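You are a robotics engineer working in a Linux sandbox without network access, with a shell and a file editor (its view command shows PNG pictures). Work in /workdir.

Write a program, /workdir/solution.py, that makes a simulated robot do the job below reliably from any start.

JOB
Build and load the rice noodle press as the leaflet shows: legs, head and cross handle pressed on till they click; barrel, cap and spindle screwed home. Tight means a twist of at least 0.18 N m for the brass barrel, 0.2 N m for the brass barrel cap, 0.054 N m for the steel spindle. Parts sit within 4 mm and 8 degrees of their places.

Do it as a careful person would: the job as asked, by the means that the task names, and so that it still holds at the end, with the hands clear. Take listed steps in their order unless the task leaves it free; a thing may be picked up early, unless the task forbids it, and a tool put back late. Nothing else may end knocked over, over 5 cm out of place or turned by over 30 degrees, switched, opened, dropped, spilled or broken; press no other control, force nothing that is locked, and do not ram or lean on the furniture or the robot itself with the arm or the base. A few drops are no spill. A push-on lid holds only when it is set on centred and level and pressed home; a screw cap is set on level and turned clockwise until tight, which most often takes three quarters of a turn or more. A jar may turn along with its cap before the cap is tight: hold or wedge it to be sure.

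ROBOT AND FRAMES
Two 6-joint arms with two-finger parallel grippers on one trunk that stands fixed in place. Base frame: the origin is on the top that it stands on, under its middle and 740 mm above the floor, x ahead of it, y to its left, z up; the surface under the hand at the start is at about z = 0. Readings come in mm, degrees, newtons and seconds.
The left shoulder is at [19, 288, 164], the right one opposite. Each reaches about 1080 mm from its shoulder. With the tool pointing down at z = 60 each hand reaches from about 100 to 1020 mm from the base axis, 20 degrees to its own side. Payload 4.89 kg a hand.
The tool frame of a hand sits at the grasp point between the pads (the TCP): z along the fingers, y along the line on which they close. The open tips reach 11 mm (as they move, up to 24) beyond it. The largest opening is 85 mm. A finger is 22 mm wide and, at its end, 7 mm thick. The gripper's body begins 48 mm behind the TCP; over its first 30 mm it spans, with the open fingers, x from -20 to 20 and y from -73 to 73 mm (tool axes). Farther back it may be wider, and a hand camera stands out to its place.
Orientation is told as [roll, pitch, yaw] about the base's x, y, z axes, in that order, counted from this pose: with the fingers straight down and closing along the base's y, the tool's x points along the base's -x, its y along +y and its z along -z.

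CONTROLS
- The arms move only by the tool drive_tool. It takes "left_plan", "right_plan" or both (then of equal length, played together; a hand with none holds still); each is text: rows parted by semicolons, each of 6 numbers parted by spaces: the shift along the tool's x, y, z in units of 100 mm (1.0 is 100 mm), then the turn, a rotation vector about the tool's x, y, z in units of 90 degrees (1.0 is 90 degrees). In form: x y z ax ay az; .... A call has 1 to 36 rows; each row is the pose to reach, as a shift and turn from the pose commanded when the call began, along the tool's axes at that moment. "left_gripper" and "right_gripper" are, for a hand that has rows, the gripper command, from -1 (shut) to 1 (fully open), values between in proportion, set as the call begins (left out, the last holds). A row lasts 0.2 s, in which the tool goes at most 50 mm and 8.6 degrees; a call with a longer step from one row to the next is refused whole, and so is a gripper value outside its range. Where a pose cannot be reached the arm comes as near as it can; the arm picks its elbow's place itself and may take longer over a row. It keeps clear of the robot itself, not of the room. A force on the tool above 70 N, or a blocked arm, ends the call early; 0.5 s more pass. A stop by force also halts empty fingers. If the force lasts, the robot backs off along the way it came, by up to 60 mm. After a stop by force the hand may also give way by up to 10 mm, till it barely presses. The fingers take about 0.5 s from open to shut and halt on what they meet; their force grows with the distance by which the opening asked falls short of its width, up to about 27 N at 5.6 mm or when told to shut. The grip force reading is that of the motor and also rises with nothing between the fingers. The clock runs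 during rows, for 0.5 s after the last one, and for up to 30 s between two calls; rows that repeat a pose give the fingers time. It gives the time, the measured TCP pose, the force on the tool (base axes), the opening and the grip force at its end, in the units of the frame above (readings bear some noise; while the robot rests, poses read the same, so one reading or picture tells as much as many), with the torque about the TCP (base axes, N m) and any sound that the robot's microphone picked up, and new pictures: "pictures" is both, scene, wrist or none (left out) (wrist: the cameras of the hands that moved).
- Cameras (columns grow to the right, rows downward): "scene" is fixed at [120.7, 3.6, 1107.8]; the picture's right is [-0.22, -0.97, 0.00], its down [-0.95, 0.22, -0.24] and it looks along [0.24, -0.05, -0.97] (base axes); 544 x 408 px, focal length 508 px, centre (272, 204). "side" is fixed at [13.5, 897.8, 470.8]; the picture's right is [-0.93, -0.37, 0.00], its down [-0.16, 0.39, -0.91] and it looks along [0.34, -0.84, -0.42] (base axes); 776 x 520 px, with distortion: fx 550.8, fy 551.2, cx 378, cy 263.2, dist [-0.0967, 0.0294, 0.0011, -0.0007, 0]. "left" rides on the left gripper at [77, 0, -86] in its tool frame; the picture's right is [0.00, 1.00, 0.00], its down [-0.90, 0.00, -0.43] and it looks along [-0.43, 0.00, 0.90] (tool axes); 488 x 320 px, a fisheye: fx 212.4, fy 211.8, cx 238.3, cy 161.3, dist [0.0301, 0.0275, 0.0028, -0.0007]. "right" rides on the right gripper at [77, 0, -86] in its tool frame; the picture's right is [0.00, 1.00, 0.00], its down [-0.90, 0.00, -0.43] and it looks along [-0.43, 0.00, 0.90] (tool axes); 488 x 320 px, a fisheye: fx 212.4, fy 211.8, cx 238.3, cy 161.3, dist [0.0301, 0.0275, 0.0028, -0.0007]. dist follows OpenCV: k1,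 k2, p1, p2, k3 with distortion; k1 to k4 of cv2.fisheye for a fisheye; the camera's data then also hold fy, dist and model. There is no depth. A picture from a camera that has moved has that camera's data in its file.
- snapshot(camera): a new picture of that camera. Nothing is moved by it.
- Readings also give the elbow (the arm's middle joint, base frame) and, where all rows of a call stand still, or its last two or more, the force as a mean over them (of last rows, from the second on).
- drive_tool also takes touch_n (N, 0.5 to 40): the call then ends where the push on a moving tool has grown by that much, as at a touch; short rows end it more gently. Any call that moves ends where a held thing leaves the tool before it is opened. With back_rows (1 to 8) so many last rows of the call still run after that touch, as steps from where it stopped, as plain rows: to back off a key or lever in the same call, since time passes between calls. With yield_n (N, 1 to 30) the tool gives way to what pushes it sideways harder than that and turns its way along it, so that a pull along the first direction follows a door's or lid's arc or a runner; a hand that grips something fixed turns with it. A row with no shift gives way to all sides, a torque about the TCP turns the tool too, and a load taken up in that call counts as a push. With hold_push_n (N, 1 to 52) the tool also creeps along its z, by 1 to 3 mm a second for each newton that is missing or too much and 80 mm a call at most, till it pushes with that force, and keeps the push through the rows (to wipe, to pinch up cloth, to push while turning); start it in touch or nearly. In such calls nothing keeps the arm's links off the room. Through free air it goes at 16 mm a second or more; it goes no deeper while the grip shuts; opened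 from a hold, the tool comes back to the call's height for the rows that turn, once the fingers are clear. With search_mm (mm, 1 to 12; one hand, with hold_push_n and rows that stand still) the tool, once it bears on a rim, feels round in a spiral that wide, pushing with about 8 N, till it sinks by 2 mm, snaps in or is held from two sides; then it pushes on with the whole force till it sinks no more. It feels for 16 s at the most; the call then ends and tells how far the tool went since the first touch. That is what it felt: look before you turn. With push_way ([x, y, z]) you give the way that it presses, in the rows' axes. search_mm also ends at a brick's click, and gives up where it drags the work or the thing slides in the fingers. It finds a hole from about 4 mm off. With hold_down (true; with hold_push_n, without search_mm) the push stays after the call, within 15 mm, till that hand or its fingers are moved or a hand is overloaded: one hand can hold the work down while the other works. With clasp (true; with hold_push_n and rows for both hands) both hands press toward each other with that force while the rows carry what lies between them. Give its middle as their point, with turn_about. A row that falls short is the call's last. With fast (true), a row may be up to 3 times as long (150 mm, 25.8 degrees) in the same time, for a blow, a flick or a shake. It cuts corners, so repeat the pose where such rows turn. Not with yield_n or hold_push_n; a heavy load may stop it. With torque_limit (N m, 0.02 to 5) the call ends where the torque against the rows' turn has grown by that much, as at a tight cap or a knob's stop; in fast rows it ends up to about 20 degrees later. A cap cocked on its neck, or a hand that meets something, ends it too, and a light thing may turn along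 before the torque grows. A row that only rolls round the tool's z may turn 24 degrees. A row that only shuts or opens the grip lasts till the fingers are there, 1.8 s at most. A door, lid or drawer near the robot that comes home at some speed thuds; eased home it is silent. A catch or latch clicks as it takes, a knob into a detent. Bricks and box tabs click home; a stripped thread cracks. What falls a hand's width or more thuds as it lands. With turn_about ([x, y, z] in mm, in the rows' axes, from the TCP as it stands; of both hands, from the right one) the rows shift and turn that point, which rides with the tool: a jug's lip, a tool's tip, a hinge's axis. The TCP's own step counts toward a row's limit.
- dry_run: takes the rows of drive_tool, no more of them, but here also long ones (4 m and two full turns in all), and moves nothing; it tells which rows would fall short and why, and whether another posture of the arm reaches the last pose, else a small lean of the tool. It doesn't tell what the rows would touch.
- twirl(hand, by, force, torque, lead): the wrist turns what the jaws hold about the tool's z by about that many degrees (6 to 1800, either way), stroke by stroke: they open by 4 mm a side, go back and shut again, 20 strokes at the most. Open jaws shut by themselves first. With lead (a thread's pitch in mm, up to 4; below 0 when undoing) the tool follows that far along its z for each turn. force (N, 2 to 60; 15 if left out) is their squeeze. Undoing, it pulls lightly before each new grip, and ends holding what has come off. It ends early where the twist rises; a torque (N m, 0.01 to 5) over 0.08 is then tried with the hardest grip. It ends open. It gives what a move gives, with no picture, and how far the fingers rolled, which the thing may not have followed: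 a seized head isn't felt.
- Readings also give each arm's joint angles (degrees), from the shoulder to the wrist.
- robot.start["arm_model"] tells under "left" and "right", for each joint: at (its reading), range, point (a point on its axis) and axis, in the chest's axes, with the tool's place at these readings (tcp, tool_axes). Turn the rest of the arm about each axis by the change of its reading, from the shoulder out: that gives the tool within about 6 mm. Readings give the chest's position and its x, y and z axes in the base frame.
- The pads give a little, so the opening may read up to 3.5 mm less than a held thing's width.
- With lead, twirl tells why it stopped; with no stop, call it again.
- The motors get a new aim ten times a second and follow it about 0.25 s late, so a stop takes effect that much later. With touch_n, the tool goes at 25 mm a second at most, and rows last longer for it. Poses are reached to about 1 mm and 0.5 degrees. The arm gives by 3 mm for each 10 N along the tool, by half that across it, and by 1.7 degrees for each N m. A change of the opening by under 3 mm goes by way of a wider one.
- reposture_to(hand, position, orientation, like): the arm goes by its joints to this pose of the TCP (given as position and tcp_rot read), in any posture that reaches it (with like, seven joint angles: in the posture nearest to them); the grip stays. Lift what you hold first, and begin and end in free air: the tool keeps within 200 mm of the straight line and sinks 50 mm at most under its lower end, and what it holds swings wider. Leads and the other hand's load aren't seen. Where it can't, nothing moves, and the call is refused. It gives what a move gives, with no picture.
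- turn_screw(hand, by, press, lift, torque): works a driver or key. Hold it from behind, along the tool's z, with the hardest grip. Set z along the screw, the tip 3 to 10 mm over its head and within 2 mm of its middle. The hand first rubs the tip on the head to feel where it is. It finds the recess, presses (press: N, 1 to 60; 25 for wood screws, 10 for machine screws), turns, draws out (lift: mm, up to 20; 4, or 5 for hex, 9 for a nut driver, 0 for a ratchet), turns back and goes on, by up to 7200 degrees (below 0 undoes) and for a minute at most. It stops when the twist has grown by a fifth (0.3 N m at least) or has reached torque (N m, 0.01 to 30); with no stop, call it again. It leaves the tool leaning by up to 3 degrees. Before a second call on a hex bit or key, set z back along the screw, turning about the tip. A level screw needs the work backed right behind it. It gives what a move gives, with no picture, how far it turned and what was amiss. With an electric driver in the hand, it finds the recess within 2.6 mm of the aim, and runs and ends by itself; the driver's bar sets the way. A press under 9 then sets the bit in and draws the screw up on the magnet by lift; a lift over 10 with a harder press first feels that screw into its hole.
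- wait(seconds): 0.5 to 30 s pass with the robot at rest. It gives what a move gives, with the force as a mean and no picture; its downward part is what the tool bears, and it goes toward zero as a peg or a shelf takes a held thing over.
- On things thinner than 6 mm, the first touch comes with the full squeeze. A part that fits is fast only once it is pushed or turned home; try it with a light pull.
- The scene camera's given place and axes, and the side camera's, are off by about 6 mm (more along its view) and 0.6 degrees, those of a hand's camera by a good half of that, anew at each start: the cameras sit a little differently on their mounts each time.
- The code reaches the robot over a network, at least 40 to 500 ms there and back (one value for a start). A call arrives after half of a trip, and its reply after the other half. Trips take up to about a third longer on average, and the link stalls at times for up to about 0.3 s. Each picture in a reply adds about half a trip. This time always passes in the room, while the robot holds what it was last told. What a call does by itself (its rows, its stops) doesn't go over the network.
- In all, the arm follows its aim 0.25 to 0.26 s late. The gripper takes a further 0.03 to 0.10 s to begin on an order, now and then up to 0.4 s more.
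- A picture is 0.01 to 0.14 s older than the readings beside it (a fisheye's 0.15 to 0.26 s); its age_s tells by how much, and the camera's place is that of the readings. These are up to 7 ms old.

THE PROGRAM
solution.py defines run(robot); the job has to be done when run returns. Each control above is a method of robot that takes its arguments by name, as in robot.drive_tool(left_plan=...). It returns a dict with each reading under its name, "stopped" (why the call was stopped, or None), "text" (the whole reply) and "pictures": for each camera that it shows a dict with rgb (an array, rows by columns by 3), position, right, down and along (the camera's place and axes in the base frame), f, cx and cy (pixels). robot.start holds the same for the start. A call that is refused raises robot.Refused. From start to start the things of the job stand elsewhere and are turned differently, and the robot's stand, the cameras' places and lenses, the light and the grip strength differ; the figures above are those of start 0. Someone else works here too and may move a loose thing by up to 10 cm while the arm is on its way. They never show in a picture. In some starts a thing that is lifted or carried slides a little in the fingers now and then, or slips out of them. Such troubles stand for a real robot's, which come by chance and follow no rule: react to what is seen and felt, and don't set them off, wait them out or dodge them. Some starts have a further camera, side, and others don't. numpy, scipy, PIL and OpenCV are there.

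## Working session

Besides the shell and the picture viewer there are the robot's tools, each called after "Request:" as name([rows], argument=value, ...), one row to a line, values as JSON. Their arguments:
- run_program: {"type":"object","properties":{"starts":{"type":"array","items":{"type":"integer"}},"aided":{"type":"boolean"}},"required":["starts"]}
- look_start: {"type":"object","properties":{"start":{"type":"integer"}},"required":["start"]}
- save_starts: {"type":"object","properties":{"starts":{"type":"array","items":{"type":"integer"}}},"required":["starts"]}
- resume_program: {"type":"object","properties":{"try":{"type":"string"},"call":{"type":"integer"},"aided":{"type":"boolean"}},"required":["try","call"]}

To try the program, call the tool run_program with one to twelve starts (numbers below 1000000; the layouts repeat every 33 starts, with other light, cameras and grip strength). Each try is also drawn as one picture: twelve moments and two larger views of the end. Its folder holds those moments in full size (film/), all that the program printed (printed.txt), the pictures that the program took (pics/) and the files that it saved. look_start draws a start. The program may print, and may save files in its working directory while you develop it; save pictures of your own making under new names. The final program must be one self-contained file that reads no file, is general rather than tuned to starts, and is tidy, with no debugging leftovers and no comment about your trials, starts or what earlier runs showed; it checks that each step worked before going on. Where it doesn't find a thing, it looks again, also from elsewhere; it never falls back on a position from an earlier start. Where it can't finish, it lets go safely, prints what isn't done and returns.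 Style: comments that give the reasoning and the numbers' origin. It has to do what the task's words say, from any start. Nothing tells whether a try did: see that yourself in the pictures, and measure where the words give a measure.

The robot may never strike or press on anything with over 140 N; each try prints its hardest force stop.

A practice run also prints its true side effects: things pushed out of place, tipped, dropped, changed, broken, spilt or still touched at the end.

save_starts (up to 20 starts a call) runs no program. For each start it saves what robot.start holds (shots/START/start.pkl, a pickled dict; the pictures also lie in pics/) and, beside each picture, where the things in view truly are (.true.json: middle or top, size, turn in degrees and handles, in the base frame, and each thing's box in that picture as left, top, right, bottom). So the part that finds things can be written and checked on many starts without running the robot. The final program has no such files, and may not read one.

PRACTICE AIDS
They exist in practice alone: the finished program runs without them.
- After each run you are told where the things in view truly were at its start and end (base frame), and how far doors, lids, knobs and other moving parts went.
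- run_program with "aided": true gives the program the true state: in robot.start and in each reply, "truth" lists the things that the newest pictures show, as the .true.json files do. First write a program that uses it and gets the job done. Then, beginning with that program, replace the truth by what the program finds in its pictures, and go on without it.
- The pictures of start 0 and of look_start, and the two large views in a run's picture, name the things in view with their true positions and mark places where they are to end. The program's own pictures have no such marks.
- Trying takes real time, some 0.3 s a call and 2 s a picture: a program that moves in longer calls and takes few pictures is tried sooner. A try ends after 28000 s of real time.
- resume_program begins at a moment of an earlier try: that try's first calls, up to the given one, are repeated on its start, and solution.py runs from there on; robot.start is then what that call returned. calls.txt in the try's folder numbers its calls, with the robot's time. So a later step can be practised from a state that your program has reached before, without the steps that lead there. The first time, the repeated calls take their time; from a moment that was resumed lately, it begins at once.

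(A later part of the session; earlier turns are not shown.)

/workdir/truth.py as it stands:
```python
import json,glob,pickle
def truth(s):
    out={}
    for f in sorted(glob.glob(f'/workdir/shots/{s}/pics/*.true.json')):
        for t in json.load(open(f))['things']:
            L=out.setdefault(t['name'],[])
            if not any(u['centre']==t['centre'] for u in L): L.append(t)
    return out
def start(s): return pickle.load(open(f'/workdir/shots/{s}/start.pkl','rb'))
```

```bash
cd /workdir && cat src/s6_job.py | sed -n 300,600p; cat dev/main_dev.py dev/plan_test.py
```

```text
                arm.load, arm.hold = name, inverse(grasp)
                self.things[name].views = []
                arm.line(shift(0, 0, 25) @ arm.aim, 0.2, rest=0)
                arm.line(shift(0, 0, 65) @ arm.aim, 0.5)
                self.check_hold(arm)
                return plan, in_press
            arm.set_opening(width + GAPE)
            arm.back_off()
            shunned.append((arm.side, plan.grasp.tilt))
            self.doubted.add(name)
        raise Trouble(f"the {name} could not be picked up")

    def grip(self, arm, tool, width):
        """Comes down round a part, feeling for anything in the way, and shuts the fingers."""
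        arm.line(tool @ shift(0, 0, -HOVER + 15), 0.5, rest=0)
        if not arm.line(tool, 0.15, touch_n=6)["arrived"]:
            return False
        arm.settle(tool)
        arm.set_opening(0)
        return self.holds(arm, width)

    def holds(self, arm, width):
        # Empty fingers read 0.2 mm, the dish's wall 4; the pads give by up to 3.5 mm.
        return abs(arm.opening - width) < 3.5 if width else 1.2 < arm.opening < 8

    def check_hold(self, arm):
        if not self.holds(arm, PARTS[kind_of(arm.load)].width):
            raise Slipped(f"the {arm.load} has slipped out of the fingers")

    def let_go(self, arm):
        width, arm.load = PARTS[kind_of(arm.load)].width, None
        arm.set_opening(width + (GAPE if width == 0 else 10))
        arm.back_off()

    def bring(self, arm, name, seat):
        """Carries the part to just over its mate; returns the tool's pose with the part seated."""
        part = PARTS[kind_of(name)]
        for _ in range(4):
            self.clear_doubts()
            planned = self.things["base"].pose @ seat
            arm.travel(shift(0, 0, part.rim - part.seat + 45) @ planned @ inverse(arm.hold))
            self.check_hold(arm)
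            view = arm.look()
            self.fit_load(arm, view)
            self.confirm("base", view)
            if not self.doubted and gap(self.things["base"].pose @ seat, planned) < 8:
                seated = shift(self.mate_offset(name, view)) @ self.things["base"].pose @ seat @ inverse(arm.hold)
                near = shift(0, 0, part.rim - part.seat + 5) @ seated
                arm.line(shift(0, 0, 12) @ near, 0.3, rest=0)
                if arm.line(near, 0.1, touch_n=4)["arrived"]:
                    arm.settle(near, 0.45)
                return seated
        raise Trouble("the press is not where it was seen")

    def lower(self, arm, seated, depth, touch):
        """Lowers the part toward a height over its seat until it touches. If that is on the rim,
        it feels for the hole. Returns the height that it has reached."""
        def height():
            return arm.pose[2, 3] - seated[2, 3]

        reply = arm.line(shift(0, 0, depth - 3 - height()) @ arm.aim, 0.06, touch_n=touch)
        if height() > depth + 2.5 and not reply["snapped"]:
            down = arm.aim[:3, :3].T @ -Z
            reply = arm.drive([arm.aim] * 3, hold_push_n=max(touch, 9), search_mm=3.5,
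                              push_way=[round(float(v), 4) for v in down])
        self.check_hold(arm)
        return 0.0 if reply["snapped"] else height()

    def put_in(self, name):
        """One go at bringing a part from the bench into its place. Returns whether it is there."""
        plan, in_press = self.take(name)
        arm, kind = plan.arm, kind_of(name)
        if not in_press:
            return self.set_aside(arm, name, plan.place)
        seat = inverse(self.things["base"].pose) @ plan.place
        seat = min(self.seats(name), key=lambda pose: np.linalg.norm(turn_of(inverse(pose) @ seat)))
        for _ in range(3):
            seated = self.bring(arm, name, seat)
            depth = let_go_height(kind, inverse(arm.hold)) - PARTS[kind].seat
            if self.lower(arm, seated, depth, 12 if kind in CLICKERS else 4) < depth + 3:
                break
            arm.line(shift(0, 0, 30) @ arm.aim, 0.2)
        else:
            return self.set_aside(arm, name)
        if kind in THREADS:
            self.screw_home(arm, name)
        else:
            self.let_go(arm)
        return self.check_seated(name, seat)

    def set_aside(self, arm, name, place=None):
        """Puts the held part down on a free spot."""
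        tool = inverse(arm.hold)
        if place is None:
            places = [shift(spot) @ turn(yaw * Z) for spot in free_spots(self.room, name)[:24:4]
                      for yaw in range(0, 360, 30)]
            costs = place_costs(arm, name, places, tool, False)
            if not np.isfinite(costs).any():
                raise Trouble(f"there is no room to put the {name} down")
            place = places[costs.argmin()]
        arm.travel(shift(0, 0, 60) @ place @ tool)
        self.check_hold(arm)
        self.fit_load(arm, arm.look())
        arm.line(shift(0, 0, 15) @ place @ inverse(arm.hold), 0.3)
        arm.line(shift(0, 0, -22) @ arm.aim, 0.06, touch_n=3)
        self.let_go(arm)
        self.doubted.add(name)
        return False

    def check_seated(self, name, seat):
        """Looks whether the part that was just let go sits in its place."""
        last = self.things[name].pose
        place, others = self.things["base"].pose @ seat, self.others(name)
        thing = self.things[name] = Thing(kind_of(name), place)
        views = [arm.look() for arm in self.arms if np.abs(arm.joints - PARK)[:5].max() > 3]
        for _ in range(2):
            trial = Thing(thing.kind, place)
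            trial.play = np.diag([1, 1, 2, 2, 2, 2.0])
            adjust([trial], views, others)
            if rate(trial, views, others) > 0.75 * FAIR_SCORE and gap(trial.pose, place) < 3.5 \
                    and tilt_of(trial.pose) < 6:
                self.built[name] = seat
                return True
            views += self.look_at(thing.centre, views)
        return self.lost_at_press(name, last, views)

    def lost_at_press(self, name, last, views):
        self.built[name] = inverse(self.things["base"].pose) @ self.things[name].pose
        return True

    def screwing_pose(self, arm, name, axis):
        """The arm and the tool's pose, on the seated part, from which a whole stroke is free."""
        part, choices = PARTS[name], []
        for other in self.arms:
            starts = [axis @ grasp_pose(name, Grasp(part.holds[0], azimuth, 0, 0))
                      for azimuth in range(0, 360, 15)]
            ways = [[shift(0, 0, 60) @ start] + [start @ turn(a * Z) for a in np.linspace(0, STROKE + 20, 7)]
                    for start in starts]
            costs = ways_cost(other, ways, part.width + 10, (name,)) + 30 * (other is not arm)
            choices.append((costs.min(), other, starts[costs.argmin()]))
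        cost, arm, start = min(choices, key=lambda choice: choice[0])
        if np.isinf(cost):
            raise Trouble(f"there is no room to turn the {name}")
        return arm, start

    def screw_home(self, arm, name):
        """Starts the thread as the part is held, then turns it stroke by stroke until tight."""
        part, thread = PARTS[name], THREADS[name]
        pose = self.things[name].pose
        axis, turned = shift(*pose[:2, 3], part.seat), 0.0
        rows = [pose @ turn(-angle * Z) @ inverse(pose) @ arm.aim
                for angle in np.linspace(0, FIRST_STROKE, 13)[1:]]
        if np.isfinite(ways_cost(arm, [[arm.aim, *rows[2::3]]], part.width, (name,), 0)[0]):
            down = [round(float(v), 4) for v in arm.aim[:3, :3].T @ -Z]
            arm.drive(rows, hold_push_n=4, push_way=down)
            turned = FIRST_STROKE
        turner, start = self.screwing_pose(arm, name, axis)
        coaxial = turner is arm and angle_between(arm.aim[:3, 2], -Z) < 4
        if coaxial:
            arm.load = None
        else:
            self.let_go(arm)
        arm, travel = turner, 360 * (thread.start - part.seat) / thread.pitch
        while turned < 1.6 * travel:
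            begin = shift(0, 0, max(0, travel - turned) * thread.pitch / 360) @ start
            if coaxial:
                arm.set_opening(part.width + 9)
                back = yaw_of(inverse(begin) @ arm.aim) % 360
                back -= 360 * (back > 90 and abs(arm.joints[5] - solve_arm(arm.side, begin)[5]) < back - 90)
                angles = np.linspace(back, 0, int(abs(back) / 22) + 2)
                arm.line(begin @ turn(back * Z), 0.3, rest=0)
                for rest in np.array_split(angles[1:], 1 + int(abs(back) / 165)):
                    arm.drive([begin @ turn(angle * Z) for angle in rest])
                arm.settle(begin)
                arm.set_opening(0)
                held = self.holds(arm, part.width)
            else:
                arm.travel(begin @ shift(0, 0, -HOVER), part.width + GAPE)
                held, coaxial = self.grip(arm, begin, part.width), True
            if not held:
                break
            # The stop comes 0.25 s late, so the strokes that may meet the end go slowly.
            step = 20 if turned + STROKE < travel - 120 else 8
            reply = arm.drive([arm.aim @ turn(angle * Z) for angle in np.arange(step, STROKE + 1, step)],
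                              hold_push_n=4, torque_limit=thread.twist + 0.03)
            turned += wrap(yaw_of(inverse(begin) @ arm.pose) - 90) + 90
            if reply["stopped"] or arm.read("torque")[2] > thread.twist:
                arm.drive([arm.aim @ turn(angle * Z) for angle in (5, 10, 15, 15, 15, 15)])
                if arm.read("torque")[2] > thread.twist:
                    break
                turned += 15
        arm.load, arm.hold = name, inverse(arm.pose) @ axis
        self.let_go(arm)

    def press(self, point, opening):
        """Presses down on a point with the finger tips."""
        choices = []
        for arm in self.arms:
            for lean in (0, 12, 24, 36) if opening == 0 else (0,):
                tools = [shift(point) @ turn(lean * heading(way)) @ turn(yaw * Z) @ DOWN
                         @ shift(0, 0, -tip_reach(opening))
                         for way in range(0, 360, 30 if lean else 360) for yaw in range(0, 360, 30)]
                ways = [[shift(0, 0, 4 + lean / 4) @ tool, shift(0, 0, 15) @ tool @ shift(0, 0, -35)]
                        for tool in tools]
                costs = ways_cost(arm, ways, opening) + lean
                for k in np.flatnonzero(np.isfinite(costs)):
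                    far = np.abs(solve_arm(arm.side, tools[k]) - arm.joints).max()
                    choices.append((costs[k] + far / 4, arm, ways[k]))
                if np.isfinite(costs).any():
                    break
        if not choices:
            return
        _, arm, (near, away) = min(choices, key=lambda choice: choice[0])
        arm.travel(away, opening)
        arm.line(near, 0.3)
        arm.line(shift(0, 0, -16) @ near, 0.06, touch_n=10)
        arm.line(away, 0.3)

    def press_joints(self, thorough=False):
        """A slight push from the side undoes the clicked joints, so they are pressed on again until
        as many have snapped as there are. A thorough round has to pass without any sound."""
        wanted = sum(kind_of(name) in CLICKERS for name in self.built)
        top = [name for name in self.built if name not in SUNK][-1]
        spots = [(name, 0) for name in LEGS[::-1] if name in self.built]
        if top not in (*LEGS, "dish"):  # on the two rings, the tips stand on either side
            spots.insert(0, (top, {"head": 49, "barrel": 40, "cap": 9}.get(top, 0)))
        for _ in range(4):
            quiet = True
            for name, opening in spots:
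                before = self.readings["clicked"]
                if before >= wanted and not thorough:
                    return True
                self.press(apply(self.things[name].pose, self.things[name].high * Z), opening)
                quiet &= self.readings["clicked"] == before
            if quiet:
                break
        return self.readings["clicked"] >= wanted

    def recover(self):
        """After a slip: opens the hand and marks the part to be looked for."""
        for arm in self.arms:
            if arm.load:
                name, arm.load = arm.load, None
                self.doubted.add(name)
                self.fallen.add(name)
                thing = self.things[name]
                thing.pose = shift(0, 0, -lowest(thing)) @ thing.pose
                arm.aim = arm.pose
                arm.line(shift(0, 0, 30) @ arm.aim, 0.4)

    def build(self):
        self.survey()
        for name in LEAFLET_ORDER:
            for _ in range(8):
                try:
                    if self.put_in(name):
                        break
                except Slipped:
                    self.recover()
            else:
                raise Trouble(f"the {name} would not go into its place")
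            self.press_joints(name == "handle")


def run(robot):
    job = Job(robot)
    try:
        job.build()
    except Trouble as trouble:
        print("not done:", trouble)
    for arm in job.arms:
        arm.park()


# ---- dev wrapper: logging only
import time as _time, pickle as _pickle, traceback as _tb
np.set_printoptions(precision=1,suppress=True,linewidth=170,legacy='1.25')
_SKIP=('clock','left_','right_','chest','left joints','right joints','taken','stops so far')
_NAME={'noodle press base':'base','noodle dish':'dish','pierced brass disc':'disc','rice dough roll':'dough','wooden piston':'piston','steel leg':'leg','three-armed press head':'head','brass barrel':'barrel','brass barrel cap':'cap','steel spindle':'spindle','cross handle':'handle','noodle press leaflet':'leaflet','press barrel board':'right board','press frame board':'left board'}
_G={'truth':[],'views':[],'n':0,'clock':0}
def _log(*a):
    with open('log.txt','a') as f: f.write(' '.join(str(x) for x in a)+'\n')
def _note(*a):
    t=f'[{_G["n"]}|{_G["clock"]:.0f}] '+' '.join(str(x) for x in a); _log('*',t)
    with open('notes.txt','a') as f: f.write(t+'\n')
class _Logged:
    def __init__(s,robot): s.r=robot; s.start=robot.start; s.Refused=robot.Refused
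    def __getattr__(s,name):
        def f(**a):
            _G['n']+=1
            short={k:(f'{v.count(";")+1}r[{" ".join("%.3g"%float(x) for x in v.split(";")[-1].split())}]' if k.endswith('_plan') else v) for k,v in a.items()}
            try: r=getattr(s.r,name)(**a)
            except Exception as e: _note('REFUSED',name,short,e); raise
            _G['clock']=r.get('clock') or _G['clock']
            if name=='snapshot': _G['truth']=r.get('truth') or []
            extra=[l[:150] for l in r.get('text','').split('\n') if not l.startswith(_SKIP)]
            x=[x for x in SIDES if x+'_plan' in a]
            _log(f'#{_G["n"]} t={r.get("clock")}',name[:5],' '.join(f'{k}={v}' for k,v in short.items()),*[f'| {r[x+"_position"]} {r[x+"_tcp_rot"]} F{r[x+"_contact_force"]} T{r[x+"_torque"][2]} w{r[x+"_grip_width"]}' for x in x],extra or '')
            bad=[l for l in extra if any(w in l for w in('leant','blocked','out of reach','left the tool','thud','crack','above'))]
            if bad: _note('!!',bad)
            return r
        return f
def _err(th):
    c=[t for t in _G['truth'] if _NAME.get(t['name'])==th.kind]
    if not c: return ''
    def cen(t): return np.array(t['centre'])-(18*heading(t['yaw']+90) if th.kind=='head' else 0)
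    t=min(c,key=lambda t:np.linalg.norm(cen(t)-th.centre)); return f'err{th.centre-cen(t)} tilt {tilt_of(th.pose):.0f}/{t["tilt"]}'
def _wrap(cls,name,after=None,before=None):
    old=getattr(cls,name)
    def new(s,*a,**k):
        b=before(s,*a,**k) if before else None
        r=old(s,*a,**k)
        if after: after(s,r,b,*a,**k)
        return r
    setattr(cls,name,new)
def _look(s,v,b):
    v.n=_G['n']; rec=dict(n=_G['n'],side=s.side,pic=dict(v.picture),tool=s.pose,opening=s.opening,depth=v.robot_depth.astype(np.float16),error=s.camera.error,table=s.camera.table,truth=_G['truth'],things={n:(t.kind,t.pose) for n,t in s.room.things.items()},load=s.load,hold=s.hold)
    with open('views.pkl','ab') as f: _pickle.dump(rec,f)
_wrap(Arm,'look',_look)
_wrap(Bench,'survey',lambda s,r,b:_note('survey',s.room.right_edge,s.room.left_edge,'doubted',s.doubted,[np.r_[a.camera.error[:3,3],turn_of(a.camera.error)] for a in s.arms],'; '.join(f'{n} {t.centre.round()} {t.score:.2f}'+(f' t{tilt_of(t.pose):.0f}' if t.play is LOOSE else '') for n,t in s.things.items())))
_wrap(Bench,'search',lambda s,r,b,n:_note('found',n,s.things[n].centre,'%.2f'%s.things[n].score,'tilt %.0f'%tilt_of(s.things[n].pose),_err(s.things[n])),lambda s,n:_note('SEARCH',n))
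_wrap(Bench,'inspect',lambda s,r,b,n:_note('inspect',n,'%.2f'%s.things[n].score,'tilt %.0f'%tilt_of(s.things[n].pose),_err(s.things[n])))
_wrap(Bench,'as_seen',lambda s,r,b,n,v:r is not None and (_note if r.score<.35 else _log)('  as_seen',n,'%.2f'%r.score,'moved %.1f'%gap(r.pose,s.things[n].pose),_err(s.things[n])))
_wrap(Bench,'confirm',lambda s,r,b,n,v:_note('confirm',n,'%.2f'%s.things[n].score,'moved %.1f'%gap(b,s.things[n].pose),_err(s.things[n])),lambda s,n,v:s.things[n].pose)
_wrap(Bench,'fit_load',lambda s,r,b,a,v:_note('load','%.2f'%s.things[a.load].score,'d',(a.hold-b)[:3,3],turn_of(a.hold@inverse(b)),_err(s.things[a.load])),lambda s,a,v:a.hold)
_wrap(Bench,'mate_offset',lambda s,r,b,n,v:r.any() and _note('mate',r[:2]))
_wrap(Job,'plan',lambda s,r,b,n,sh:_note('PLAN',n,r[0].arm.side,tuple(r[0].grasp),'%.0f'%r[0].cost,'' if r[1] else 'STAGE'))
_wrap(Job,'grip',lambda s,r,b,a,t,w:r or _note('GRIP FAILED',a.opening,(inverse(t)@a.pose)[:3,3]))
_wrap(Job,'lower',lambda s,r,b,a,se,d,t:_note('lower',f'want {d:.1f} got {r:.1f} calls {_G["n"]-b} xy',(a.pose-se)[:2,3],'clicked',s.readings['clicked']),lambda *a:_G['n'])
_wrap(Job,'check_seated',lambda s,r,b,n,se:_note('seated',n,r,_err(s.things[n]),'clicked',s.readings['clicked']))
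_wrap(Job,'lost_at_press',None,lambda s,n,*a:_note('NOT SEEN SEATED',n))
_wrap(Job,'press',lambda s,r,b,p,o:_note('press',p.round(),b,'->',s.readings['clicked']),lambda s,*a:s.readings['clicked'])
_wrap(Job,'recover',None,lambda s:_note('SLIP',[(a.load,a.pose[:3,3]) for a in s.arms if a.load]))
_wrap(Job,'screw_home',lambda s,r,b,a,n:_note('screwed',n,'calls',_G['n']-b,'clicked',s.readings['clicked']),lambda *a:_G['n'])
_run=run
def run(robot):
    t0=_time.time()
    try: _run(_Logged(robot))
    except Exception: _note('CRASH',_tb.format_exc()[-1500:]); print('CRASH')
    _note('END real %.0f cpu %.0f'%(_time.time()-t0,_time.process_time()))
import sys,glob,time
sys.path.insert(0,'/workdir')
exec(open('/workdir/dev/ds.py').read().replace("s[123]*","s[12345]*"))
from truth import truth,start
def world(s):
    room=Room(); rd=dict(start(s)); rd['clicked']=0
    arms=[Arm(None,x,room,rd) for x in SIDES]; arms[0].other,arms[1].other=arms[1],arms[0]
    n=0; TT=truth(s)
    for L in truth(s).values():
        for t in L:
            if t['name'] not in NAME: continue
            th=true_thing(t); k=th.kind
            if t['tilt']>60: th.pose=shift(t['centre'])@turn((t['yaw']+90)*Z)@turn(t['tilt']*Y)@shift(0,0,-th.high[2]/2)
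            elif t['tilt']>0:
                b=true_thing(TT.get('press frame board' if k in('head','dish') else 'press barrel board',TT['noodle press base'])[0]); c=th.pose[:3,3].copy(); l=apply(inverse(b.pose),c); j=np.argmax(abs(l[:2])-b.high[:2]); o=b.pose[:3,j]*np.sign(l[j])
                th.pose=shift(c[0],c[1],0)@turn(np.cross(Z,o)*t['tilt'])@turn(yaw_of(th.pose)*Z)@shift(0,0,-th.high[2]/2); th.pose=shift(0,0,-lowest(th))@th.pose
            if k=='leg': n+=1; k=f'leg {n}'
            room.things[k]=th
    room.right_edge=min(-560,room.things['base'].pose[1,3]-600); room.left_edge=room.right_edge+1205
    return room,arms
if __name__=='__main__':
  for s in range(int(sys.argv[1]),int(sys.argv[2])):
    room,arms=world(s); out=[]; t0=time.time()
    for name in ['leg 1','leg 2','leg 3','dish','head','disc','barrel','dough','piston','cap','spindle','handle']:
        if name not in room.things: out.append(name+' absent'); continue
        th=room.things[name]; p=PARTS[th.kind]; P=room.things['base'].pose@(SOCKETS[int(name[-1])-1] if th.kind=='leg' else turn(90*Z*(name=='handle')))@shift(0,0,p.seat)
        pl=plan_move(arms,name,[P@turn(a*Z) for a in range(0,360,p.symmetry)],True)
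        if pl.arm is None:
            sp=free_spots(room,name)[0]; p2=plan_move(arms,name,[shift(sp)@turn(a*Z) for a in range(0,360,15)],False); out.append(f'stage{sp} {p2.arm and p2.arm.side} {p2.grasp}')
        if pl.arm is None: out.append(f'{name}:NONE@{th.centre.round()}t{tilt_of(th.pose):.0f}')
        elif pl.cost>55: out.append(f'{name}:{pl.arm.side[0]}{pl.grasp.tilt}/{pl.cost:.0f}')
        th.pose=P
    print(s,'%.0fs'%(time.time()-t0),*out,flush=True)
```

```bash
cd /workdir && cat src/s2_shapes.py src/s5_planning.py
```

```text
# ---------------------------------------------------------------------------------- shapes

class Lathe:
    """A turned body; its profile (radius, height) runs from the foot outward, up and back in."""

    def __init__(self, colour, profile, pose=np.eye(4), bevel=0.5):
        self.colour, self.pose, self.back, self.bevel = colour, pose, inverse(pose), bevel
        corners = np.array(profile, float)
        runs = np.roll(corners, -1, 0) - corners
        normals = unit(runs[:, ::-1] * (1, -1))
        off_axis = corners[:, 0] > 0
        faces = off_axis | np.roll(off_axis, -1)
        self.starts, self.runs, self.normals = corners[faces], runs[faces], normals[faces]
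        self.corners, self.after = corners[off_axis], normals[off_axis]
        self.before = np.roll(normals, 1, 0)[off_axis]
        radius = corners[:, 0].max()
        self.low = np.array([-radius, -radius, corners[:, 1].min()])
        self.high = np.array([radius, radius, corners[:, 1].max()])

    def distance(self, points):
        flat = np.stack([np.hypot(points[:, 0], points[:, 1]), points[:, 2]], -1)
        offset = flat[:, None] - self.starts
        share = np.clip((offset * self.runs).sum(-1) / (self.runs ** 2).sum(-1), 0, 1)
        distance = np.linalg.norm(offset - share[..., None] * self.runs, axis=-1).min(1)
        level = offset[..., 1] / np.where(self.runs[:, 1] == 0, 1e-9, self.runs[:, 1])
        crossed = (level >= 0) & (level < 1) & (offset[..., 0] < level * self.runs[:, 0])
        return np.where(crossed.sum(1) % 2, -distance, distance)

    def first_hit(self, eye, rays):
        """Where each ray eye + t * ray first meets a face, as t."""
        (r0, z0), (dr, dz) = self.starts.T, self.runs.T
        flat = dz == 0
        slope = dr / np.where(flat, 1, dz)
        near, grow = r0 + slope * (eye[2] - z0), slope * rays[:, 2:]
        a = (rays[:, :2] ** 2).sum(1, keepdims=True) - grow ** 2 + 1e-9
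        b = rays[:, :2] @ eye[:2, None] - near * grow
        square = b * b - a * (eye[:2] @ eye[:2] - near ** 2)
        first = np.full(a.shape, np.inf)
        for sign in (-1, 1):
            t = np.where(flat, (z0 - eye[2]) / (rays[:, 2:] + 1e-9),
                         (sign * np.sqrt(np.abs(square)) - b) / a)
            radius = np.hypot(eye[0] + t * rays[:, :1], eye[1] + t * rays[:, 1:2])
            share = np.where(flat, radius - r0, eye[2] + t * rays[:, 2:] - z0) / np.where(flat, dr, dz)
            met = (flat | (square > 0)) & (share >= 0) & (share <= 1) & (t > 0)
            first = np.where(met, np.minimum(first, t), first)
        return first.min(1)

    def edges(self, eye, step):
        """Rows of point, tangent and the normals of the two faces: rims and silhouettes."""
        rows = []
        for (r, z), before, after in zip(self.corners, self.before, self.after):
            out = heading(np.linspace(0, 360, max(8, int(2 * np.pi * r / step)), endpoint=False))
            rows.append([r * out + z * Z, np.cross(out, Z),
                         before[0] * out + before[1] * Z, after[0] * out + after[1] * Z])
        for start, run, normal in zip(self.starts, self.runs, self.normals):
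            length = np.hypot(*run)
            facing = normal @ (start - (0, eye[2])) / (normal[0] * np.hypot(*eye[:2]) + 1e-9)
            if abs(facing) < 1 and normal[0] > 0 and length > 1.5 * step:
                count = int(length / step)
                r, z = (start + (np.arange(count)[:, None] + 0.5) / count * run).T[:, :, None]
                for sign in (-1, 1):
                    angle = np.degrees(np.arctan2(eye[1], eye[0]) + sign * np.arccos(facing))
                    out = heading(np.full(count, angle))
                    face = normal[0] * out + normal[1] * Z
                    rows.append([r * out + z * Z, (run[0] * out + run[1] * Z) / length, face, face])
        return np.concatenate(rows, 1)


class Block:
    def __init__(self, colour, low, high, pose=np.eye(4), bevel=0.5):
        self.colour, self.pose, self.back, self.bevel = colour, pose, inverse(pose), bevel
        self.low, self.high = np.array(low, float), np.array(high, float)

    def distance(self, points):
        return box_distance(points, self.low, self.high)

    def first_hit(self, eye, rays):
        ends = np.array([self.low - eye, self.high - eye])[:, None] / (rays + 1e-9)
        enter, leave = ends.min(0).max(1), ends.max(0).min(1)
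        return np.where((enter < leave) & (enter > 0), enter, np.inf)

    def edges(self, eye, step):
        rows, middle, half = [], (self.low + self.high) / 2, (self.high - self.low) / 2
        for k, one, two in itertools.product(range(3), (-1, 1), (-1, 1)):
            along, first, second = np.roll(np.eye(3), -k, 0)
            count = int(2 * half[k] / step) + 1
            spread = (2 * np.arange(count)[:, None] + 1) / count - 1
            points = middle + half * (spread * along + one * first + two * second)
            rows.append(np.broadcast_arrays(points, one * two * along, one * first, two * second))
        return np.concatenate(rows, 1)


def rod(colour, radius, low, high, pose=np.eye(4), bevel=0.5):
    return Lathe(colour, [(0, low), (radius, low), (radius, high), (0, high)], pose, bevel)


def tube(colour, inner, outer, low, high, pose=np.eye(4), bevel=0.5):
    return Lathe(colour, [(inner, low), (outer, low), (outer, high), (inner, high)], pose, bevel)


# The kit's parts, measured in hand-camera pictures and with the fingers. Each has its origin in
# the middle of its foot and z upward as it stands in the finished press.
LEG_CIRCLE = 72.0
SPOKES = [turn(angle * Z) for angle in (0, 120, 240)]
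SOCKETS = [spoke @ shift(LEG_CIRCLE, 0, 0) for spoke in SPOKES]
HOLDERS = [shift(90, y, 0) for y in (-90, -20, 50)]
POSTS = {"disc": shift(-90, 90, 0), "handle": shift(-5, -55, 0) @ turn(90 * Z)}
LEAFLET_SLOPE = 63.0
SHAPES = {
    "base": [Lathe("green", [(0, 0), (94, 0), (94, 10), (37.5, 10), (37.5, 12.3), (34.7, 12.3),
                             (34.7, 10), (0, 10)], bevel=0.8)]
    + [tube("green", 5.9, 12.2, 10, 21, socket) for socket in SOCKETS],
    "leg": [Lathe("pale", [(0, 0), (4.5, 0), (4.5, 10), (8.5, 10), (8.5, 63.5), (4.1, 63.5),
                           (4.1, 72), (0, 72)])],
    "dish": [Lathe("pale", [(0, 0), (35, 0), (46.3, 18), (34, 2), (0, 2)], bevel=0)],
    "head": [Lathe("green", [(20.3, 0), (30, 0), (30, 23), (26.4, 23), (26.4, 7), (20.3, 7)], bevel=1)]
    + [tube("green", 4.9, 11.7, 3, 9, socket) for socket in SOCKETS]
    + [Block("green", (29, -7.7, 3.5), (63, 7.7, 8.7), spoke) for spoke in SPOKES],
    "disc": [rod("brass", 25.1, 0, 6, bevel=0.8)],
    "barrel": [tube("brass", 21.9, 25.1, 0, 68)],
    "dough": [rod("pale", 18.2, 0, 34, bevel=4.5)],
    "piston": [rod("brown", 20.3, 0, 26, bevel=1.3)],
    "cap": [Lathe("brass", [(26, 0), (30, 0), (30, 13), (11, 13), (11, 22), (5.3, 22), (5.3, 9),
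                            (26, 9)], bevel=0.8)],
    "spindle": [Lathe("pale", [(0, 0), (4.3, 0), (4.3, 39.7), (11.4, 39.7), (11.4, 54.3), (4.1, 54.3),
                               (4.1, 64), (0, 64)])],
    "handle": [Lathe("brass", [(4.5, 0), (10.9, 0), (10.9, 15.6), (0, 15.6), (0, 10), (4.5, 10)], bevel=1.5)]
    + [Lathe("brown", [(0, 10), (4.5, 10), (4.5, 17), (6.6, 22), (6.6, 55), (0, 55)],
             shift(0, 0, 9) @ turn(way * Y), 2) for way in (-90, 90)],
    "left board": [Block("board", (-130.2, -150.2, 1.5), (130.2, 150.2, 12), bevel=1.5)]
    + [tube("brown", 5, 12.3, 12, 24, holder) for holder in HOLDERS],
    "right board": [Block("board", (-130.2, -130.2, 1.5), (130.2, 130.2, 12), bevel=1.5),
                    rod("brown", 15, 12, 20, POSTS["disc"]), rod("brown", 4, 12, 19, POSTS["handle"]),
                    tube("brown", 5, 12, 12, 34, shift(85, -40, 0))],
    "leaflet": [Block("pale", (0, -210, -2), (297, 210, 0), turn(-LEAFLET_SLOPE * Y), 0)],
}


FIXTURES = ("base", "left board", "right board", "leaflet")
FLAT = np.diag([20, 20, 0.3, 0.3, 0.3, 20])  # the play of a thing that stands on a known level
LOOSE = np.diag([20, 20, 8, 12, 12, 20])


class Thing:
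    """A part of the kit, a board or the leaflet, at the pose where it was last seen."""

    def __init__(self, kind, pose):
        self.kind, self.pose, self.solids = kind, pose, SHAPES[kind]
        corners = np.vstack([apply(s.pose, list(itertools.product(*zip(s.low, s.high))))
                             for s in self.solids])
        self.low, self.high = corners.min(0), corners.max(0)
        self.radius = np.linalg.norm(self.high - self.low) / 2
        self.score = self.weight = 0.0  # how well the pictures bear the pose out
        self.play = FLAT
        self.views = []  # those that show it where it is now
        self.inspected = False

    @property
    def centre(self):
        return apply(self.pose, (self.low + self.high) / 2 * (1 if self.kind == "leaflet" else Z))

    def surface(self, step):
        """Points along all rims and edges, about a step apart."""
        return np.vstack([apply(self.pose @ solid.pose, solid.edges(1e4 * X, step)[0])
                          for solid in self.solids])

    def distance(self, points, exact_within=30.0):
        """Signed distance from the surface; farther out, that from the bounding box."""
        local = apply(inverse(self.pose), points)
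        distance = box_distance(local, self.low, self.high)
        near = distance < exact_within
        if near.any():
            distance[near] = np.min([s.distance(apply(s.back, local[near])) for s in self.solids], 0)
        return distance

    def first_hit(self, eye, rays):
        first = np.full(len(rays), np.inf)
        for solid in self.solids:
            back = solid.back @ inverse(self.pose)
            start, turned = apply(back, eye), rays @ back[:3, :3].T
            middle = (solid.low + solid.high) / 2 - start
            near = np.linalg.norm(np.cross(unit(turned), middle), axis=1) \
                < np.linalg.norm(solid.high - solid.low) / 2
            if near.any():
                first[near] = np.minimum(first[near], solid.first_hit(start, turned[near]))
        return first

    def outline(self, eye, step):
        """The edges seen from the eye: points, outward directions square to the line of sight,
        tangents, whether each borders on the background, and the colour class inside."""
        rows, bevels, colours = [], [], []
        for solid in self.solids:
            pose = self.pose @ solid.pose
            edges = solid.edges(apply(inverse(pose), eye), step) @ pose[:3, :3].T
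            edges[0] += pose[:3, 3]
            rows.append(edges)
            bevels += [solid.bevel] * edges.shape[1]
            colours += [CLASSES.index(solid.colour)] * edges.shape[1]
        points, tangents, first, second = np.concatenate(rows, 1)
        sight = unit(eye - points)
        facing = np.array([dot(first, sight), dot(second, sight)])
        between = unit(first + second)
        out = np.cross(sight, tangents)
        across = np.linalg.norm(out, axis=1) > 0.2
        out = unit(out) * np.where(dot(out, between) < 0, -1, 1)[:, None]
        convex = dot(np.cross(first, second), tangents) > -1e-6
        contour = convex & (facing.min(0) < 1e-3)
        # An edge is rounded off; what shows of it is its silhouette, or the middle of the bend.
        rounded = np.where(contour[:, None], out, between) \
            - (first + second) / (1 + dot(first, second))[:, None]
        probes = points + 0.4 * between + 0.6 * sight
        points = points + (np.array(bevels) * convex)[:, None] * rounded
        keep = across & (facing.max(0) > -1e-3) & (contour | (dot(first, second) < 0.9))
        keep[keep] = self.first_hit(eye, probes[keep] - eye) > 1
        border = contour[keep] & np.isinf(self.first_hit(eye, (probes + 2 * out)[keep] - eye))
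        return points[keep], out[keep], tangents[keep], border, np.array(colours)[keep]


# ---------------------------------------------------------------------------------- planning

# width: between the pads. holds: heights on the part for the grip's middle, each with how far the
# tips reach past it. seat: the foot's height in the finished press; rim: where it first could
# touch its mate. symmetry: the turns that leave it in its place (15 stands for any).
Part = namedtuple("Part", "width holds seat rim mate symmetry")
PARTS = {
    "leg": Part(17.0, ((50, 14), (42, 6)), 11.0, 21.0, "base", 15),
    "dish": Part(0.0, ((14, 5), (15.5, 4)), 10.0, 13.0, "base", 15),
    "head": Part(60.4, ((17, 6),), 73.0, 80.0, "base", 120),
    "disc": Part(50.0, ((4, 2.7),), 80.0, 96.0, "head", 15),
    "barrel": Part(50.3, ((54, 10), (42, 8)), 86.0, 96.0, "head", 15),
    "dough": Part(36.4, ((26, 5), (21, 4)), 86.0, 154.0, "barrel", 15),
    "piston": Part(40.4, ((20, 6), (17, 4)), 120.0, 154.0, "barrel", 15),
    "cap": Part(59.8, ((8, 5), (9.5, 3.5), (11.3, 2.5)), 145.5, 154.0, "barrel", 15),
    "spindle": Part(22.8, ((47, 6), (47, 3.5)), 147.0, 167.5, "cap", 15),
    "handle": Part(22.0, ((9, 6),), 201.0, 211.0, "spindle", 60),
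}
# pitch in mm; start: the foot's height where the thread begins; twist: N m that count as tight
# here, the job's figure plus the reading's noise of 0.03 N m and more.
Thread = namedtuple("Thread", "pitch start twist")
THREADS = {"barrel": Thread(2.0, 92.0, 0.25), "cap": Thread(2.0, 151.5, 0.25),
           "spindle": Thread(5.0, 167.0, 0.10)}
CLICKERS = ("leg", "head", "handle")
SUNK = ("disc", "dough", "piston")  # their seats lie deeper in the press than the fingers can go
DISH_WALL = 34.0  # its slope from the upright; it is too wide for the hand and is pinched there
GAPE, HOVER, FIRST_STROKE = 16.0, 70.0, 72.0

Grasp = namedtuple("Grasp", "hold azimuth tilt flip")
Plan = namedtuple("Plan", "arm grasp place cost")


def grasp_pose(kind, grasp):
    """The tool's pose in the part's frame: closing square to the axis, tilted about that line."""
    height, bite = grasp.hold
    frame = turn(grasp.azimuth * Z) @ shift(0, 0, height)
    if kind == "dish":
        frame = frame @ shift(0, 33.5 + height * np.tan(np.radians(DISH_WALL)), 0) @ turn(-DISH_WALL * X)
    return frame @ turn(grasp.tilt * Y) @ DOWN @ turn(grasp.flip * Z) \
        @ shift(0, 0, bite - tip_reach(PARTS[kind].width))


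def let_go_height(kind, tool):
    """How high the part's foot is when it is let go in the press; tool is in the part's frame."""
    part = PARTS[kind]
    if kind in SUNK:
        hand = hand_spheres(part.width)
        return part.rim + 1 - (apply(tool, hand[:, :3])[:, 2] - hand[:, 3]).min()
    return THREADS[kind].start if kind in THREADS else part.seat


def ways_cost(arm, ways, opening, skip=(), margin=2.0):
    """A cost for each list of tool poses: infinite if one is out of reach or touches something,
    and growing as the hand comes near things, the room or the joints' ends."""
    costs, solved = np.full(len(ways), np.inf), {}
    for k, way in enumerate(ways):
        rows = list(itertools.takewhile(lambda row: row is not None,
                                        (solve_arm(arm.side, pose) for pose in way)))
        if len(rows) == len(way) and np.abs(np.diff(rows, axis=0)).max(initial=0) < 60:
            solved[k] = rows
    if solved:
        rows = np.array(list(solved.values()))
        slack, things, _ = (value.reshape(rows.shape[:2]).min(1) for value in arm.clearance(
            rows.reshape(-1, 6), opening, skip, planning=True))
        ends = np.minimum(rows - JOINT_LOW, JOINT_HIGH - rows).min((1, 2))
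        cost = 4 * np.maximum(0, margin + 5 - things) + np.maximum(0, 12 - slack) \
            + 2 * np.maximum(0, 8 - ends) + 0.02 * np.abs(rows[:, 0, 5])
        costs[list(solved)] = np.where((slack > 1) & (things > margin), cost, np.inf)
    return costs


def pick_costs(arm, name, tools):
    """Coming down open round the part, shutting, and lifting it."""
    width = PARTS[arm.room.things[name].kind].width
    costs = ways_cost(arm, [[tool @ shift(0, 0, -back) for back in (0, 15, 35, HOVER)]
                            for tool in tools], width + GAPE)
    free = np.flatnonzero(np.isfinite(costs))
    lifts = [[shift(0, 0, up) @ tools[k] for up in (0, 40, 90)] for k in free]
    costs[free] = np.maximum(costs[free], ways_cost(arm, lifts, width, (name,), 1.5))
    return costs


def place_costs(arm, name, places, tool, in_press):
    """Coming down on the places with the part, opening and backing off."""
    kind, ways = arm.room.things[name].kind, []
    for place in places:
        down = shift(0, 0, let_go_height(kind, tool) - PARTS[kind].seat if in_press else 0) @ place
        above = 50 + (PARTS[kind].rim - down[2, 3] if in_press else 0)
        ways.append([shift(0, 0, max(above, 45)) @ down @ tool, down @ tool])
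        if in_press and kind == "spindle":  # only its thread holds it up, so it is started at once
            ways[-1] += [down @ turn(-share * FIRST_STROKE * Z) @ tool for share in (0.5, 1)]
        ways[-1].append(ways[-1][-1] @ shift(0, 0, -45))
    return ways_cost(arm, ways, PARTS[kind].width + 10, (name,), -1 if kind in SUNK else 0.5)


def plan_move(arms, name, places, in_press, shunned=()):
    """The cheapest arm and grasp that take the part from where it is to one of the places."""
    thing = arms[0].room.things[name]
    kind, part, best, known = thing.kind, PARTS[thing.kind], Plan(None, None, None, np.inf), {}
    # Dough and piston are alike at both ends, but are then planned with the end up that is up.
    options = []
    for arm, hold, tilt, flip in itertools.product(
            arms, part.holds, range(-90, 91, 15), (0, 180) if kind == "dish" else (0,)):
        reach = np.linalg.norm(thing.centre - SHOULDER * MIRROR[arm.side])
        cost = abs(tilt) + 8 * part.holds.index(hold) + max(0, reach - 450) / 15
        options.append((cost + 40 * shunned.count((arm.side, tilt)), arm, hold, tilt, flip))
    for cost, arm, hold, tilt, flip in sorted(options, key=lambda option: option[0]):
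        if cost >= best.cost:
            break
        grasps = [Grasp(hold, azimuth, tilt, flip)
                  for azimuth in range(0, 360, 180 if kind == "handle" else 15)]
        if in_press and kind in SUNK and let_go_height(kind, grasp_pose(kind, grasps[0])) \
                > part.rim + (4 if kind == "disc" else -4):
            continue
        tools = [thing.pose @ grasp_pose(kind, grasp) for grasp in grasps]
        picks = cost + pick_costs(arm, name, tools)
        picks += [0.2 * angle_between(tool[:3, 2], -Z) for tool in tools]
        for k in np.argsort(picks):
            if picks[k] >= best.cost:
                break
            tool = grasp_pose(kind, grasps[k])
            keys = [(arm.side, hold, *np.rint(4 * (place @ tool)[:3].ravel())) for place in places]
            new = [j for j, key in enumerate(keys) if key not in known]
            known.update(zip([keys[j] for j in new],
                             place_costs(arm, name, [places[j] for j in new], tool, in_press)))
            totals = [picks[k] + known[key] + 0.02 * np.linalg.norm(turn_of(inverse(tools[k]) @ place @ tool))
                      for key, place in zip(keys, places)]
            if min(totals) < best.cost:
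                best = Plan(arm, grasps[k], places[np.argmin(totals)], min(totals))
    return best


def free_spots(room, name):
    """Level places on the table or a board with room for the part and the hand, handiest first."""
    thing = room.things[name]
    spots = np.array(list(itertools.product(range(240, 500, 20), range(-400, 401, 20), (0.0, 12.0))))
    ring = np.vstack([0 * Z, heading(np.arange(0, 360, 30))])
    size = np.hypot(*thing.high[:2]) * 0.8 if tilt_of(thing.pose) < 45 else thing.radius
    under = (spots[:, None] + (size + 8) * ring).reshape(-1, 1, 3)
    level = np.abs(room.thing_distance(under + 6 * Z, np.zeros(1), (name,)) - 6) < 1
    around = spots[:, None] + np.vstack([(size + 32) * ring, size / 2 * ring])
    roomy = (room.thing_distance(around + 22 * Z, np.zeros(1), (name,)) > 9) \
        & (room.fixed_distance(around + 22 * Z).min(1) > 30)
    spots = spots[level.reshape(len(spots), -1).all(1) & roomy]
    handy = np.array([360, np.clip(thing.centre[1], -220, 220), 0])
    return spots[np.argsort(np.linalg.norm(spots - handy, axis=1))]
```

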